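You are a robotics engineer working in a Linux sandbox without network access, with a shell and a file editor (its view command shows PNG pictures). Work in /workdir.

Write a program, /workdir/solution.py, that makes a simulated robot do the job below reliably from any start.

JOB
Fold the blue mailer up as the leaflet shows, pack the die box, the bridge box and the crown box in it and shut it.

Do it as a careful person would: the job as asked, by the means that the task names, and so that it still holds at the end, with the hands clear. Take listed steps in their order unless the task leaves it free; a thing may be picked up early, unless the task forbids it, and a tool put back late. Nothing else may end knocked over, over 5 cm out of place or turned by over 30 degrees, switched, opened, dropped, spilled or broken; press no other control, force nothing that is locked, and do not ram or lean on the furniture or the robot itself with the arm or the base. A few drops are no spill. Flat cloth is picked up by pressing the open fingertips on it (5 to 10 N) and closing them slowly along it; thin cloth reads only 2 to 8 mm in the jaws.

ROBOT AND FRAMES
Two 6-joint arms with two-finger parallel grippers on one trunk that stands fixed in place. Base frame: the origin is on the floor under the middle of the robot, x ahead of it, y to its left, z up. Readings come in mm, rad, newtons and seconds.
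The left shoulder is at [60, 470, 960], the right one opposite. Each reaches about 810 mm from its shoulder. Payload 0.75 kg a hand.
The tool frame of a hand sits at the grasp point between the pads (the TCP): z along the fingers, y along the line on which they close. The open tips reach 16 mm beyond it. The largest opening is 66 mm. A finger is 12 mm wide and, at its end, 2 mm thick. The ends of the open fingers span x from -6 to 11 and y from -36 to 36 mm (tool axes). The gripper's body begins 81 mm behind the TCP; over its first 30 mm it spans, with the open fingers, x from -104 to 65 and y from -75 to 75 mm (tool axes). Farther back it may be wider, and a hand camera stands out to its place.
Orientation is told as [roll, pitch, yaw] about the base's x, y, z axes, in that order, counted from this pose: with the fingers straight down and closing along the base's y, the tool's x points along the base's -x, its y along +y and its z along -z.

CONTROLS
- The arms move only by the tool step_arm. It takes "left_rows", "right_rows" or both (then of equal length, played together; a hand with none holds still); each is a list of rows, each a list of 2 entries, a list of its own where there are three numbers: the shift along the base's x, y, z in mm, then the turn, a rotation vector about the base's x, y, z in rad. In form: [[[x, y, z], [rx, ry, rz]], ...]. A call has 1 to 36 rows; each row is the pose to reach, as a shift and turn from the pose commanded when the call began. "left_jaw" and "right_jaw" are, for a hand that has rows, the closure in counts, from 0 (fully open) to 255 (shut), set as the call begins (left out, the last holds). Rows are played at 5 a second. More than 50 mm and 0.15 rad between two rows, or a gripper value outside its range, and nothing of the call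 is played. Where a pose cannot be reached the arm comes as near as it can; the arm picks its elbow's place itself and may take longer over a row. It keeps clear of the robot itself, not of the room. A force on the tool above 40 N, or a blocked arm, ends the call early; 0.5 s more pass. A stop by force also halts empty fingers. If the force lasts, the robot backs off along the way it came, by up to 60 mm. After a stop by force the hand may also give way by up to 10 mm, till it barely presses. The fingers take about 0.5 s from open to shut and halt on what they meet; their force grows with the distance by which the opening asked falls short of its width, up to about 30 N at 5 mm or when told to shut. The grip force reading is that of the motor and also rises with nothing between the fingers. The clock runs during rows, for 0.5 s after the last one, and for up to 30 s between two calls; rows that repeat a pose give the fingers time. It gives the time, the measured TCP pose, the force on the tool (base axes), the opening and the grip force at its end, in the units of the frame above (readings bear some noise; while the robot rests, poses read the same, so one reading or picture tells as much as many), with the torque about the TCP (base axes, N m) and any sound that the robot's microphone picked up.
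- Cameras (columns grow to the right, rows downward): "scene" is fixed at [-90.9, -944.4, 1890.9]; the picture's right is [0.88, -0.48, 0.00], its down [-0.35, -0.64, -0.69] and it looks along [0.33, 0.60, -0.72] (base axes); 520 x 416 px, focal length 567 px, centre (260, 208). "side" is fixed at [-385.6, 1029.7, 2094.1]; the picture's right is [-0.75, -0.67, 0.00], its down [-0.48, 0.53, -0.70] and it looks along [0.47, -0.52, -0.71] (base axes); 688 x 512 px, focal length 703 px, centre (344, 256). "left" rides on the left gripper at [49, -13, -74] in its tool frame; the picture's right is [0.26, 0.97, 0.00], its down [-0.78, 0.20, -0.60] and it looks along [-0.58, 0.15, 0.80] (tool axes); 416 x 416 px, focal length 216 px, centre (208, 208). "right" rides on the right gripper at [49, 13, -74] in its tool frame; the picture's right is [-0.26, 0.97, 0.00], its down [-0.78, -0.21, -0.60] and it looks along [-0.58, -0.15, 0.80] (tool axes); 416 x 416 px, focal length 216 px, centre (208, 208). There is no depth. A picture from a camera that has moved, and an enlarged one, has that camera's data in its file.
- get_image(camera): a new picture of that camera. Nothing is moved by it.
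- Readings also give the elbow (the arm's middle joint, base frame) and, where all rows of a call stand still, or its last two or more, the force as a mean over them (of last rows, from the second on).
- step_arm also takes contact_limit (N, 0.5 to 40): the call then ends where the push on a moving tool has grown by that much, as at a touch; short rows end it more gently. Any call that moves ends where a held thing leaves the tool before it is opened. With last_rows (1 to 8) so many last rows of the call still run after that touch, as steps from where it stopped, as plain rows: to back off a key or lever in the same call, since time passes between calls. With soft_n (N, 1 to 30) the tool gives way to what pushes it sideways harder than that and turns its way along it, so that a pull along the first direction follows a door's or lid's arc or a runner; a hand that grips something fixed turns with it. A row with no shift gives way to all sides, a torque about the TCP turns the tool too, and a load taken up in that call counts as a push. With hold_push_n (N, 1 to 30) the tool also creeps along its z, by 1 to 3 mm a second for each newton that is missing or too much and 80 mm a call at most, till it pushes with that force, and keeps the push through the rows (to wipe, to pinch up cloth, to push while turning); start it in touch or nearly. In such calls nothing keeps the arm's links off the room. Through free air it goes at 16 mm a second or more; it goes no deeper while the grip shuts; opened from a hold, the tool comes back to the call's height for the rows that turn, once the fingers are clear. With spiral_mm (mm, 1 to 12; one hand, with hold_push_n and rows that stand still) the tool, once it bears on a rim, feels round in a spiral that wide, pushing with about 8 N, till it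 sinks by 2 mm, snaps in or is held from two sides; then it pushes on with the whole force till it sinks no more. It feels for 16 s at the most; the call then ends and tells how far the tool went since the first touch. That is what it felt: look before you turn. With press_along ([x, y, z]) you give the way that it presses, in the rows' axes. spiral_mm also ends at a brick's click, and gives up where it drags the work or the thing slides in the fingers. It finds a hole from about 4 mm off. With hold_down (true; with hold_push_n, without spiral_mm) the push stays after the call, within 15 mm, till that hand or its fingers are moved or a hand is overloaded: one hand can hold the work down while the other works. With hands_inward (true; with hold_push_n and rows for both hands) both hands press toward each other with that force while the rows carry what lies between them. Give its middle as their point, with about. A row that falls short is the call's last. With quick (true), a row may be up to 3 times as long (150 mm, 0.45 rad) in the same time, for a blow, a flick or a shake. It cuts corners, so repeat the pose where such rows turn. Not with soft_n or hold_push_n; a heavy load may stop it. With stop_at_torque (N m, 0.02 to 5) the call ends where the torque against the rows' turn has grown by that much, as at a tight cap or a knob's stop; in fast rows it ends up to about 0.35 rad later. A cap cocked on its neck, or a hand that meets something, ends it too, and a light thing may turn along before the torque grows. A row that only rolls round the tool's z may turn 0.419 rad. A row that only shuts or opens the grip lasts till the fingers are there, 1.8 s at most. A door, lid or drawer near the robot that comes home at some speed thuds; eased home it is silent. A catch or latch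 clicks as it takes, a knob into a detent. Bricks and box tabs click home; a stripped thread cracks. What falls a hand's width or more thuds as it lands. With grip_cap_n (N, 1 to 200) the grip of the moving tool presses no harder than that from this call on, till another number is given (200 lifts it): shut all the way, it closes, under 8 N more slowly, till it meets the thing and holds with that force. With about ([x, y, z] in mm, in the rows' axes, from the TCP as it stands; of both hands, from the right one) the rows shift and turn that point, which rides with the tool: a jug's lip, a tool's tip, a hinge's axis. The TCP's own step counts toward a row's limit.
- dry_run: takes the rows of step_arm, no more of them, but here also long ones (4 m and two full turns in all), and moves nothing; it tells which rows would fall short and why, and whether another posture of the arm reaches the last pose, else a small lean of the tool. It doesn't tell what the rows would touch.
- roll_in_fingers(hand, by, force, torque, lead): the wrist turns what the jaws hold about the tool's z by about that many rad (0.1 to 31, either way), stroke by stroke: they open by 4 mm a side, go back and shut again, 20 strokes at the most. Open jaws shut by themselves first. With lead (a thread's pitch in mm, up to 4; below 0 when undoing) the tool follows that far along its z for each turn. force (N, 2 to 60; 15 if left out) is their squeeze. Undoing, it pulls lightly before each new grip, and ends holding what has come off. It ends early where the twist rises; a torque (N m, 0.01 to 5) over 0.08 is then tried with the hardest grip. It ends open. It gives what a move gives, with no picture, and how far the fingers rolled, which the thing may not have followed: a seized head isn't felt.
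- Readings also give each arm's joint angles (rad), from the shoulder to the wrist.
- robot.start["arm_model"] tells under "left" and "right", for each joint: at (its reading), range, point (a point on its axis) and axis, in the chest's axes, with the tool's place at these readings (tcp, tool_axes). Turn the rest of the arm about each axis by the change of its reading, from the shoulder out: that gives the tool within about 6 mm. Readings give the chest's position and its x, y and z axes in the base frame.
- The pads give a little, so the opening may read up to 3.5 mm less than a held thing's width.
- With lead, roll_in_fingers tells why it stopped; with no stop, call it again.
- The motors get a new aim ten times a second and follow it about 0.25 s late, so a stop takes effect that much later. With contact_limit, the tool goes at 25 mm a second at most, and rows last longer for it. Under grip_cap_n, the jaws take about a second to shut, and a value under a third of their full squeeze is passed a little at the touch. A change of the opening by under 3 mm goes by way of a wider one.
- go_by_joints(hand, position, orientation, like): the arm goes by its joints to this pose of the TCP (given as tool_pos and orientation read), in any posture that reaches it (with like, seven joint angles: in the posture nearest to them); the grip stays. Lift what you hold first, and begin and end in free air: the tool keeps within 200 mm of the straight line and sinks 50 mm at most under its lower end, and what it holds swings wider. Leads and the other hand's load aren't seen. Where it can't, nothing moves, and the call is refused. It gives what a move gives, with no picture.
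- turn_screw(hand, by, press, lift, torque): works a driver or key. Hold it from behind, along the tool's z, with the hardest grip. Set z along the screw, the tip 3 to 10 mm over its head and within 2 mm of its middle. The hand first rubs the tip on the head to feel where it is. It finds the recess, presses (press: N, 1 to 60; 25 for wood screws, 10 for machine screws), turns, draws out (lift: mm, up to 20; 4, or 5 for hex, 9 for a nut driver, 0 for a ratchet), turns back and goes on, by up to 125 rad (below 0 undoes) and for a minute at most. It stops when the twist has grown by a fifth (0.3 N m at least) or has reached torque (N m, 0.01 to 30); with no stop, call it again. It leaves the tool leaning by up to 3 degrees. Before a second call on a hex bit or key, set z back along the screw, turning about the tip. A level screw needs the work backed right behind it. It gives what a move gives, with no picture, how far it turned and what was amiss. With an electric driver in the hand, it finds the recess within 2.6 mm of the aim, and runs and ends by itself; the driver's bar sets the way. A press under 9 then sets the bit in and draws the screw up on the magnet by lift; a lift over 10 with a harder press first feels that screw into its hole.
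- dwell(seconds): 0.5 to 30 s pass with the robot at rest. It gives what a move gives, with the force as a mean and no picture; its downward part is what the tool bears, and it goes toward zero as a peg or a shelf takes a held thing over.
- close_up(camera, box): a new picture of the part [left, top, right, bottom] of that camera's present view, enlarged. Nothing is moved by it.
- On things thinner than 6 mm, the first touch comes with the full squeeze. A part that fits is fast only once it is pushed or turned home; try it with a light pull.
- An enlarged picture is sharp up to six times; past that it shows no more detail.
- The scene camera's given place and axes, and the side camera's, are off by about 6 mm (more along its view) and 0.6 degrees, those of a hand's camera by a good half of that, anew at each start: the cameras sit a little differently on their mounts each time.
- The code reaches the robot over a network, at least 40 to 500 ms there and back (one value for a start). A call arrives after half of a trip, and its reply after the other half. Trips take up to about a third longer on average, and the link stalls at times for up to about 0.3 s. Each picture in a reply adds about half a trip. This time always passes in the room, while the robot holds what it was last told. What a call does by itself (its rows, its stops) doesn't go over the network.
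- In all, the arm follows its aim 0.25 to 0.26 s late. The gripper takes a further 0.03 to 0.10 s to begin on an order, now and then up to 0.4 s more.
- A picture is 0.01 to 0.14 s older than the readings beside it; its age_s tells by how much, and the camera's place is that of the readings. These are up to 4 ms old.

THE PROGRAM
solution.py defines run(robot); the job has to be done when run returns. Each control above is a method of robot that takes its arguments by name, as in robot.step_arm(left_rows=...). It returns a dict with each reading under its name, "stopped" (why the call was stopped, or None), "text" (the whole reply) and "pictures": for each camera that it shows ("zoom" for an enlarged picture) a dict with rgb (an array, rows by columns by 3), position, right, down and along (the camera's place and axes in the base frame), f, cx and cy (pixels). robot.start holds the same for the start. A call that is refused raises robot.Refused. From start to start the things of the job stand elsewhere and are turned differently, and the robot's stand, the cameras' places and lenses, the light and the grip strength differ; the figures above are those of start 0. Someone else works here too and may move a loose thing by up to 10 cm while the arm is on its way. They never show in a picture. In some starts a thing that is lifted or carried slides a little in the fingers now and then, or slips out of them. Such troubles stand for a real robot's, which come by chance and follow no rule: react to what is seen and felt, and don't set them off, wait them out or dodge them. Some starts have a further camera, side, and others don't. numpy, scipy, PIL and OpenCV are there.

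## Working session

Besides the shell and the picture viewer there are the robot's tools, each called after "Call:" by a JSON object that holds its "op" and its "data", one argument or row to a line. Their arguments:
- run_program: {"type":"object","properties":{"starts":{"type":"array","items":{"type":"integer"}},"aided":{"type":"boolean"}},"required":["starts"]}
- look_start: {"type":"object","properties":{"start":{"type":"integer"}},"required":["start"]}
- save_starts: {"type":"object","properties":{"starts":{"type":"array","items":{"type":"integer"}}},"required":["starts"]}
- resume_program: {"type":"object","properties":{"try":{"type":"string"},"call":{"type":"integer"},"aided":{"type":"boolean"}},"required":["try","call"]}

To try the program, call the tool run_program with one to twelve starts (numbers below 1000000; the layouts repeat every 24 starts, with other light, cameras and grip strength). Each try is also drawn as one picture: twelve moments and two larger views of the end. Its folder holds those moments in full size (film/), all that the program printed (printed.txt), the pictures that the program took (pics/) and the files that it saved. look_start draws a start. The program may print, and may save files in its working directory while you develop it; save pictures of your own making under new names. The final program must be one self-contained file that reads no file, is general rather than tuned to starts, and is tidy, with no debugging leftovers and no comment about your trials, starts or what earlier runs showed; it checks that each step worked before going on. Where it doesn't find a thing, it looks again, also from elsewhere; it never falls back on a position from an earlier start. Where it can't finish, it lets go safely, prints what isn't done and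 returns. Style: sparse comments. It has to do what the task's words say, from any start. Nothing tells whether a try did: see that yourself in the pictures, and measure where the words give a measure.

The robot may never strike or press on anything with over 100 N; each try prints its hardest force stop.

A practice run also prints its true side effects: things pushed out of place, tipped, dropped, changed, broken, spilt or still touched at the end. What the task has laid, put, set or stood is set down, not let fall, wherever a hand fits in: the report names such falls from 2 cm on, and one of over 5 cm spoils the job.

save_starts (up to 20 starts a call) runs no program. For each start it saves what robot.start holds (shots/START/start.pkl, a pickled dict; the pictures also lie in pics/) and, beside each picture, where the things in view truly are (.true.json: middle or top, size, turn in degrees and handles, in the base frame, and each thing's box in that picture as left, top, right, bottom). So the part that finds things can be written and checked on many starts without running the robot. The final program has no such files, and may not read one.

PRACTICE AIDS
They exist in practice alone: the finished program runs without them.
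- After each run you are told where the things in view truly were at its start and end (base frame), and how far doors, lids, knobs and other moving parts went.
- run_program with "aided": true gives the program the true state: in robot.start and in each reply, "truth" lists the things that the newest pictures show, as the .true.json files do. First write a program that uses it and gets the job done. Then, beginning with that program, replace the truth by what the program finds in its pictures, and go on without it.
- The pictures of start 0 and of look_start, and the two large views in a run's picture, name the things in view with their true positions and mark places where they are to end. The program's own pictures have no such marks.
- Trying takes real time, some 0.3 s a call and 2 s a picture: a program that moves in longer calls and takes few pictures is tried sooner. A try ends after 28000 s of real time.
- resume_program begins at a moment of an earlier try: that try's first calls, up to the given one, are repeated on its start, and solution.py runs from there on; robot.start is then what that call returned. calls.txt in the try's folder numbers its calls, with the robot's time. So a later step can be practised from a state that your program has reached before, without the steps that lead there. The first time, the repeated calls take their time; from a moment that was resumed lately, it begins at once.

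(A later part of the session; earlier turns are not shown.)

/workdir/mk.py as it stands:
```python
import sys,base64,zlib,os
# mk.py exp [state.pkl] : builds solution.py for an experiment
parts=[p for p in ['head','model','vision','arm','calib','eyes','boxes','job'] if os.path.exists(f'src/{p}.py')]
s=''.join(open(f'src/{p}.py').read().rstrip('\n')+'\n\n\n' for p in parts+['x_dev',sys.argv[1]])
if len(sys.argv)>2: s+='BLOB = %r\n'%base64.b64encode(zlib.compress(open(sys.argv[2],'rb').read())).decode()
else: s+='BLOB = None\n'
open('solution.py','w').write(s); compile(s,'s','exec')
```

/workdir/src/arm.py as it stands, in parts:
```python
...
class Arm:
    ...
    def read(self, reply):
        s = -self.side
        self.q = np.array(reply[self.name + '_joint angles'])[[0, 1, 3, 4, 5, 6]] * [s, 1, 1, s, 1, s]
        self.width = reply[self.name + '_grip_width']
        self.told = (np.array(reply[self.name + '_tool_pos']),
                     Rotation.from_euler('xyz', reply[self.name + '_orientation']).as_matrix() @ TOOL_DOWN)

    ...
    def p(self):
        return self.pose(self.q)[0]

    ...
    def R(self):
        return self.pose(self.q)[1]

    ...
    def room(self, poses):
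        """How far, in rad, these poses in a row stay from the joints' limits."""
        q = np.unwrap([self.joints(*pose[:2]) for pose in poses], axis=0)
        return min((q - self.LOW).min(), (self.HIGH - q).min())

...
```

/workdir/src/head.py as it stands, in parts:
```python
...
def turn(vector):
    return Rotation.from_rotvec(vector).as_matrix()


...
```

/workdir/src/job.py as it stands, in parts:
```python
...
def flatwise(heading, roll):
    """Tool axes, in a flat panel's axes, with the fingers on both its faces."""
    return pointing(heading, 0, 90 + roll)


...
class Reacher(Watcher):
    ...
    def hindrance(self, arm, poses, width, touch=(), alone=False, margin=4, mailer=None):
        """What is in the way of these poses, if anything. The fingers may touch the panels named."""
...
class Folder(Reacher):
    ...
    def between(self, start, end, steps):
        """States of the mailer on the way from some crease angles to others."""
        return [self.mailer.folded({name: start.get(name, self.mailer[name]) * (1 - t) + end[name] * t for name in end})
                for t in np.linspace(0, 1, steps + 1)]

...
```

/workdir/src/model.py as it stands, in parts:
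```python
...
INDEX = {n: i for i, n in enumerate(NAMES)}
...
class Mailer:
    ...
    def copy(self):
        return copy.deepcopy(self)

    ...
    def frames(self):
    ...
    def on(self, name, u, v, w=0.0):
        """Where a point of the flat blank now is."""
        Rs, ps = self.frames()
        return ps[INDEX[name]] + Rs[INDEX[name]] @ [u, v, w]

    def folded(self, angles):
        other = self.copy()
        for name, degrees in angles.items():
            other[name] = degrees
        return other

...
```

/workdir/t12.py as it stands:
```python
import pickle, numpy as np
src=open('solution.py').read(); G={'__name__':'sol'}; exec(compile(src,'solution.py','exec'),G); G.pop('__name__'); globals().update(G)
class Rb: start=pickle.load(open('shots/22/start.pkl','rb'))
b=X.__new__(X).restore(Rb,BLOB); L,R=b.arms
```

Call:
{"op": "resume_program", "data": {
  "try": "049_start22",
  "call": 222,
  "aided": true
}}

```text
start 22: the program ran to its end; ended at 577 s after 73 calls; force stops 0; side effects: case mailer left dust is still touched; case mailer right side is still touched; case mailer right inner is still touched; picture: runs/053_start22/film.png
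truly, at the start (base frame, mm): blue mailer middle [374.0, 163.0, 741.0], turned -80.0 degrees; die box middle [587.0, -188.0, 755.0], turned -87.0 degrees; blue mailer inside top [378.0, 164.0, 743.0], turned -80.0 degrees; bridge box middle [502.0, -183.0, 754.0], turned -94.0 degrees; crown box middle [422.0, -178.0, 754.0], turned -100.0 degrees; blue mailer front wall middle [286.0, 148.0, 741.0], turned to 0.0 degrees (shut 90.0, open 0.0); blue mailer right front ear middle [306.0, 40.0, 741.0], turned to -0.0 degrees (shut 90.0, open 0.0); blue mailer right outer wall middle [395.0, 44.0, 741.0], turned to -0.0 degrees (shut 90.0, open 0.0); blue mailer right wall top middle [401.0, 9.0, 741.0], turned to 0.0 degrees (shut 90.0, open 0.0); blue mailer back wall middle [461.0, 179.0, 741.0], turned to 0.0 degrees (shut 90.0, open 0.0); blue mailer left front ear middle [268.0, 256.0, 741.0], turned to -0.0 degrees (shut 90.0, open 0.0); blue mailer right back ear middle [479.0, 70.0, 741.0], turned to 0.0 degrees (shut 90.0, open 0.0); blue mailer left outer wall middle [353.0, 282.0, 741.0], turned to -0.0 degrees (shut 90.0, open 0.0); blue mailer right inner wall middle [407.0, -26.0, 741.0], turned to 0.0 degrees (shut 90.0, open 0.0); blue mailer left wall top middle [346.0, 318.0, 741.0], turned to 0.0 degrees (shut 90.0, open 0.0); blue mailer left back ear middle [441.0, 287.0, 741.0], turned to 0.0 degrees (shut 90.0, open 0.0)
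truly, at the end (base frame, mm): blue mailer middle [357.0, 120.0, 741.0], turned -71.0 degrees; die box middle [587.0, -188.0, 755.0], turned -87.0 degrees; blue mailer inside top [360.0, 122.0, 743.0], turned -71.0 degrees; bridge box middle [502.0, -183.0, 754.0], turned -94.0 degrees; crown box middle [422.0, -178.0, 754.0], turned -100.0 degrees; blue mailer right inner wall middle [377.0, 60.0, 789.0], turned to 110.7 degrees (shut 90.0, open 0.0); blue mailer right wall top middle [385.0, 38.0, 810.0], turned to 26.6 degrees (shut 90.0, open 0.0); blue mailer right outer wall middle [385.0, 36.0, 774.0], turned to 89.3 degrees (shut 90.0, open 0.0); blue mailer right front ear middle [341.0, 25.0, 780.0], turned to 89.2 degrees (shut 90.0, open 0.0); blue mailer left lid wing middle [404.0, 243.0, 857.0], turned to 0.4 degrees (shut 90.0, open 0.0); blue mailer right back ear middle [427.0, 54.0, 780.0], turned to 89.2 degrees (shut 90.0, open 0.0); blue mailer front wall middle [291.0, 98.0, 771.0], turned to 66.6 degrees (shut 90.0, open 0.0); blue mailer right lid wing middle [460.0, 50.0, 857.0], turned to 21.6 degrees (shut 90.0, open 0.0); blue mailer lid middle [436.0, 147.0, 856.0], turned to 19.8 degrees (shut 90.0, open 0.0); blue mailer tuck flap middle [440.0, 149.0, 940.0], turned to -0.3 degrees (shut 90.0, open 0.0); blue mailer back wall middle [422.0, 143.0, 772.0], turned to 67.5 degrees (shut 90.0, open 0.0)
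truly, parts that move: blue mailer front wall turns from 90 (shut) to 0 (open) degrees: 0 at the start, 0 to 67.3 on the way, 66.6 at the end; blue mailer right front ear turns from 90 (shut) to 0 (open) degrees: -0 at the start, -0 to 106.4 on the way, 89.2 at the end; blue mailer right outer wall turns from 90 (shut) to 0 (open) degrees: -0 at the start, -0 to 96.5 on the way, 89.3 at the end; blue mailer right wall top turns from 90 (shut) to 0 (open) degrees: 0 at the start, 0 to 27.7 on the way, 26.6 at the end; blue mailer back wall turns from 90 (shut) to 0 (open) degrees: 0 at the start, 0 to 69 on the way, 67.5 at the end; blue mailer left front ear turns from 90 (shut) to 0 (open) degrees: -0 at the start, -0 to 78.3 on the way, 78.3 at the end; blue mailer right back ear turns from 90 (shut) to 0 (open) degrees: 0 at the start, 0 to 107.7 on the way, 89.2 at the end; blue mailer left outer wall turns from 90 (shut) to 0 (open) degrees: -0 at the start, -0 to 0.1 on the way, 0 at the end
       Counter({'the joints': 18})
       Counter({'the joints': 18})
       Counter({'the joints': 18})
       Counter({'the joints': 18})
       Counter({'the joints': 18})
     right z[0.0, 0.75, -0.66]>[0.0, 0.44, -0.9] x[-1.  0. -0.] other at[11.  10.   2.8] z[0.24, -0.1, -0.97] gap 39
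  saw z20 #234 t469 [401.6 187.7] -14.4 e[ 1.6 -1.3  0.5] -0.4 0.78 fr=67 lfe=78 lbe=66 rfe=81 rbe=87 rw=22? ro=18(22) rt=28(9) ri=11(25)
== state hooked after call 234, t 469
       Counter({'the joints': 8})
       Counter({'the joints': 6, 'the table': 2})
  saw z21 #249 t510 [372.2 119.3] 9.5 e[ 1.2 -1.7  0.5] -0.5 0.84 ba=31 rt=27(9) ri=9(24)
== state half after call 249, t 510
     left z[-0.43, -0.87, -0.26]>[0.08, -0.87, -0.49] x[-0.7  0.5 -0.4] other at[ -2.  -18.9   5. ] z[0.11, 0.32, -0.94] gap 54
  saw z22 #261 t536 [372.3 120.2] 9.8 e[ 1.3 -1.8  0.5] -0.2 0.75 ba=69 li=9 ri=9(24)
== state back after call 261, t 536
     right z[0.21, 0.24, -0.95]>[0.21, 0.03, -0.98] x[-1.   0.1 -0.2] other at[ 92.   70.7 118.1] z[-0.12, -0.87, -0.49] gap 106
[[-120.0, 61.0], [-108.0, 61.0], [-75.0, 85.0], [-39.0, 97.0], [-8.0, 98.0], [19.0, 91.0], [41.0, 75.0], [43.0, 65.0], [41.0, 53.0], [36.0, 43.0], [32.0, 28.0]]
   roll5 [370.0, 122.0, 741.0] -80.0 0 bw=68 lbe=65 lid=9 rbe=88 rfe=82 riw=37 rlw=22 row=68 rwt=15 tf=-1
   roll7 [370.0, 122.0, 741.0] -80.0 0 fw=67 lbe=65 lid=9 rbe=105 rfe=104 riw=52 rlw=22 row=96 rwt=23 tf=-1
   roll9 [370.0, 122.0, 741.0] -80.0 0 fw=66 lbe=65 lid=9 rbe=108 rfe=106 riw=85 rlw=22 row=96 rwt=28 tf=-1
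   rollNone [369.0, 123.0, 741.0] -80.0 0 fw=66 lbe=65 lid=10 rbe=92 rfe=92 riw=110 rlw=22 row=90 rwt=24 tf=-1
   loose [373.0, 116.0, 741.0] -77.0 0 bw=68 fw=66 lbe=65 llw=-5 lid=10 rbe=89 rfe=89 riw=113 row=90 rwt=26 tf=-1
== state rolled after call 283, t 563
   up [359.0, 121.0, 741.0] -74.0 0 fw=66 lbe=65 llw=-4 lid=25 rbe=89 rfe=89 riw=112 rlw=22 row=89 rwt=27 tf=-8
sq #291 t574 r at[-12.6 -70.2  38.6] e[-7.2 13.7 11.6] F[-4. -1. 10.] w37.6
   free [357.0, 120.0, 741.0] -71.0 0 bw=68 fw=67 lid=20 rbe=89 rfe=89 riw=111 rlw=22 row=89 rwt=27
== state squeezed after call 295, t 574
```

```bash
cd /workdir
for r in 042 043 044; do echo == $r; cut -c1-220 runs/${r}_start22/printed.txt | grep -v "^  File\|^    [~^a-z]" | tail -12; done
```

```text
== 042
     e[-0.2  0.7 -0.9] w0.0 [389.0, 183.0, 742.0] -99.0 0 lbe=86
     e[-0.6  1.2 -1.3] w0.0 [389.0, 183.0, 742.0] -99.0 0 lbe=86
     e[ 1.1  0.6 -2.5] w0.0 [389.0, 183.0, 742.0] -99.0 0 lbe=86
   tip [390.0, 184.0, 742.0] -100.0 0 lbe=86
== state tipped after call 136, t 230
     left z[0.08, -0.5, -0.86]>[0.08, -0.5, -0.86] x[ 0.   0.9 -0.5] other at[  -0.  -195.     3.6] z[0.16, 0.39, -0.91] gap 73
 45 tip[-102.9   30.7   29.4] e[-0.6  0.7 -1.6] a=0.0 c[390.0, 183.0, 742.0] w30.0
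 100 tip[-49.7  30.9  50.8] e[-0.5  0.8  0.3] a=0.0 c[390.0, 183.0, 742.0] w30.0
 145 tip[-15.4  30.8  31.3] e[0.2 0.7 0.8] a=0.0 c[390.0, 183.0, 742.0] w30.0
 176 tip[-6. 30.  5.] e[-0.3 -0.  -0.1] a=0.0 c[390.0, 183.0, 742.0] w30.0
   sweep [390.0, 183.0, 742.0] -100.0 0 lbe=86
== state front after call 153, t 265
== 043
     e[ 0.3  0.4 -0.7] w2.0 [375.0, 186.0, 779.0] -99.0 41 fw=40 lbe=50
     e[-1.1  0.9  0.3] w2.0 [387.0, 184.0, 755.0] -99.0 13 fw=13 lbe=50
     e[-1.3  0.7 -0.6] w2.0 [389.0, 183.0, 742.0] -99.0 0 lbe=50
   tip [389.0, 184.0, 742.0] -99.0 0 fw=9 lbe=66
== state tipped after call 132, t 222
     left z[0.07, -0.62, -0.79]>[0.07, -0.62, -0.79] x[-0.1 -0.8  0.6] other at[   0.  -195.     3.6] z[0.17, 0.39, -0.91] gap 73
 45 tip[-107.4   31.2   27.8] e[-5.1  1.  -3.3] a=26.5 c[395.0, 181.0, 743.0] w30.3
 100 tip[-49.8  30.5  50.9] e[-0.7  0.5  0.5] a=14.2 c[402.0, 180.0, 742.0] w29.8
 145 tip[-15.7  30.3  30.9] e[-0.1  0.3  0.5] a=14.2 c[402.0, 180.0, 742.0] w29.8
 176 tip[-5.7 30.6  5.9] e[0.1 0.6 0.9] a=14.2 c[402.0, 180.0, 742.0] w29.8
   sweep [402.0, 180.0, 742.0] -103.0 0 fw=14 lbe=66
== state front after call 148, t 249
== 044
       Counter({'the joints': 4, None: 4}) 66
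     left z[-0.34, -0.6, -0.72]>[0.4, -0.6, -0.69] x[-0.9  0.2  0.3] other at[-100.  -55.    5.] z[0.06, 0.34, -0.94] gap 36
     e[ 0.6  2.  -1.7] w2.2 [365.0, 189.0, 790.0] -98.0 53 fw=51 lbe=49
     e[-0.2  2.1 -0.6] w2.2 [390.0, 185.0, 742.0] -99.0 0 fw=25 lbe=50
   tip [390.0, 185.0, 742.0] -99.0 0 fw=25 lbe=66
== state tipped after call 130, t 239
     left z[0.08, -0.5, -0.86]>[0.08, -0.5, -0.86] x[-0.  -0.9  0.5] other at[ 45.  -60.    4.4] z[0.02, 0.57, -0.82] gap 39
 73.07138889501957 tip[-85.6  26.9  36.4] e[-10.7  -3.5  -3.7] a=53.1 c[397.0, 183.0, 741.0] w30.6
 133.07138889501957 tip[-32.4  26.6  33.7] e[-4.1 -3.6  1.2] a=114.4 c[397.0, 183.0, 741.0] w30.2
   !! stopped in row 5 (left hand): the force on the tool passed its limit at 40 N (the readings are from after the stop); the commanded pose is now the measured one None []
Traceback (most recent call last):
<run_path>.Trouble: a move was cut short: stopped in row 5 (left hand): the force on the tool passed its limit at 40 N (the readings are from after the stop); the commanded pose is now the measured one
```

```bash
cd /workdir
python mk.py e15 runs/053_start22/state_half.pkl && cat > t14.py <<'E'
exec(open('t12.py').read())
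m0=b.mailer.folded({('outer',-1):8,('top',-1):0,('inner',-1):0})
for x,y in ((370,120),(370,160),(370,200),(400,180),(340,200)):
 for yaw in (10,0,-10,-20,-30,-45):
  m=m0.copy(); m.p[:2]=x,y; m.R=turn([0,0,np.radians(yaw)]); b.mailer=m
  states=b.between({}, {'back': 92, 'lid': 7}, 4); out=[]
  for name,spot in (('lid',(165,-72)),('lid',(190,-72)),('lid',(215,-60))):
    for h in range(90,181,15):
      for roll in (0,180):
        g=flatwise(h,roll); poses=[(s.on(name,*spot), s.frames()[0][INDEX[name]]@g) for s in states]
        if R.room(poses)<0: continue
        why=[b.hindrance(R,[p],6,[name,('wing',-1),'tuck'],alone=True,mailer=s) for p,s in zip(poses,states)]
        if not any(why): out.append(f'{spot[0]}/{h}/{roll}')
  print(x,y,yaw,*out)
E
python t14.py
```

```text
370 120 10
370 120 0
370 120 -10
370 120 -20 190/120/0 190/120/180 215/105/180
370 120 -30 165/150/0 190/150/0 215/135/0
370 120 -45 165/150/0 190/150/0 190/165/0 215/150/0 215/165/0
370 160 10
370 160 0
370 160 -10
370 160 -20 215/105/180
370 160 -30 165/135/0 190/135/0 215/135/0
370 160 -45 165/150/0 190/150/0 190/165/0 215/135/0 215/150/0
370 200 10
370 200 0
370 200 -10
370 200 -20
370 200 -30 165/135/0 190/135/0
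370 200 -45 165/150/0 190/150/0 215/135/0 215/150/0
400 180 10
400 180 0
400 180 -10
400 180 -20
400 180 -30
400 180 -45 165/150/0 190/135/0 190/150/0 215/135/0 215/150/0
340 200 10
340 200 0
340 200 -10
340 200 -20 215/105/180
340 200 -30 165/135/0 190/135/0 215/135/0
340 200 -45 165/150/0 190/150/0 215/150/0
```

```bash
cd /workdir && ls && wc -l src/*.py
```

```text
cal16.pkl
cal22.pkl
cal4.pkl
dbg.py
dev.py
f1.py
fing.pkl
fmap.py
geo1.py
mk.py
mock.py
mont.py
o.png
pics
rect.py
runs
shots
solution.py
src
start0
t1.py
t10.py
t11.py
t12.py
t13.py
t14.py
t15.py
t16.py
t17.py
t2.py
t3.py
t4.py
t5.py
t6.py
t7.py
t8.py
t9.py
top.py
  251 src/arm.py
   79 src/calib.py
   20 src/e1.py
   33 src/e10.py
   16 src/e11.py
   26 src/e12.py
   12 src/e13.py
    8 src/e14.py
   10 src/e15.py
   27 src/e2.py
   17 src/e3.py
   32 src/e4.py
   28 src/e5.py
   21 src/e6.py
   11 src/e7.py
   29 src/e8.py
    9 src/e9.py
  119 src/eyes.py
   42 src/head.py
  449 src/job.py
  161 src/model.py
  264 src/vision.py
  120 src/x_dev.py
   75 src/x_lib.py
 1859 total
```

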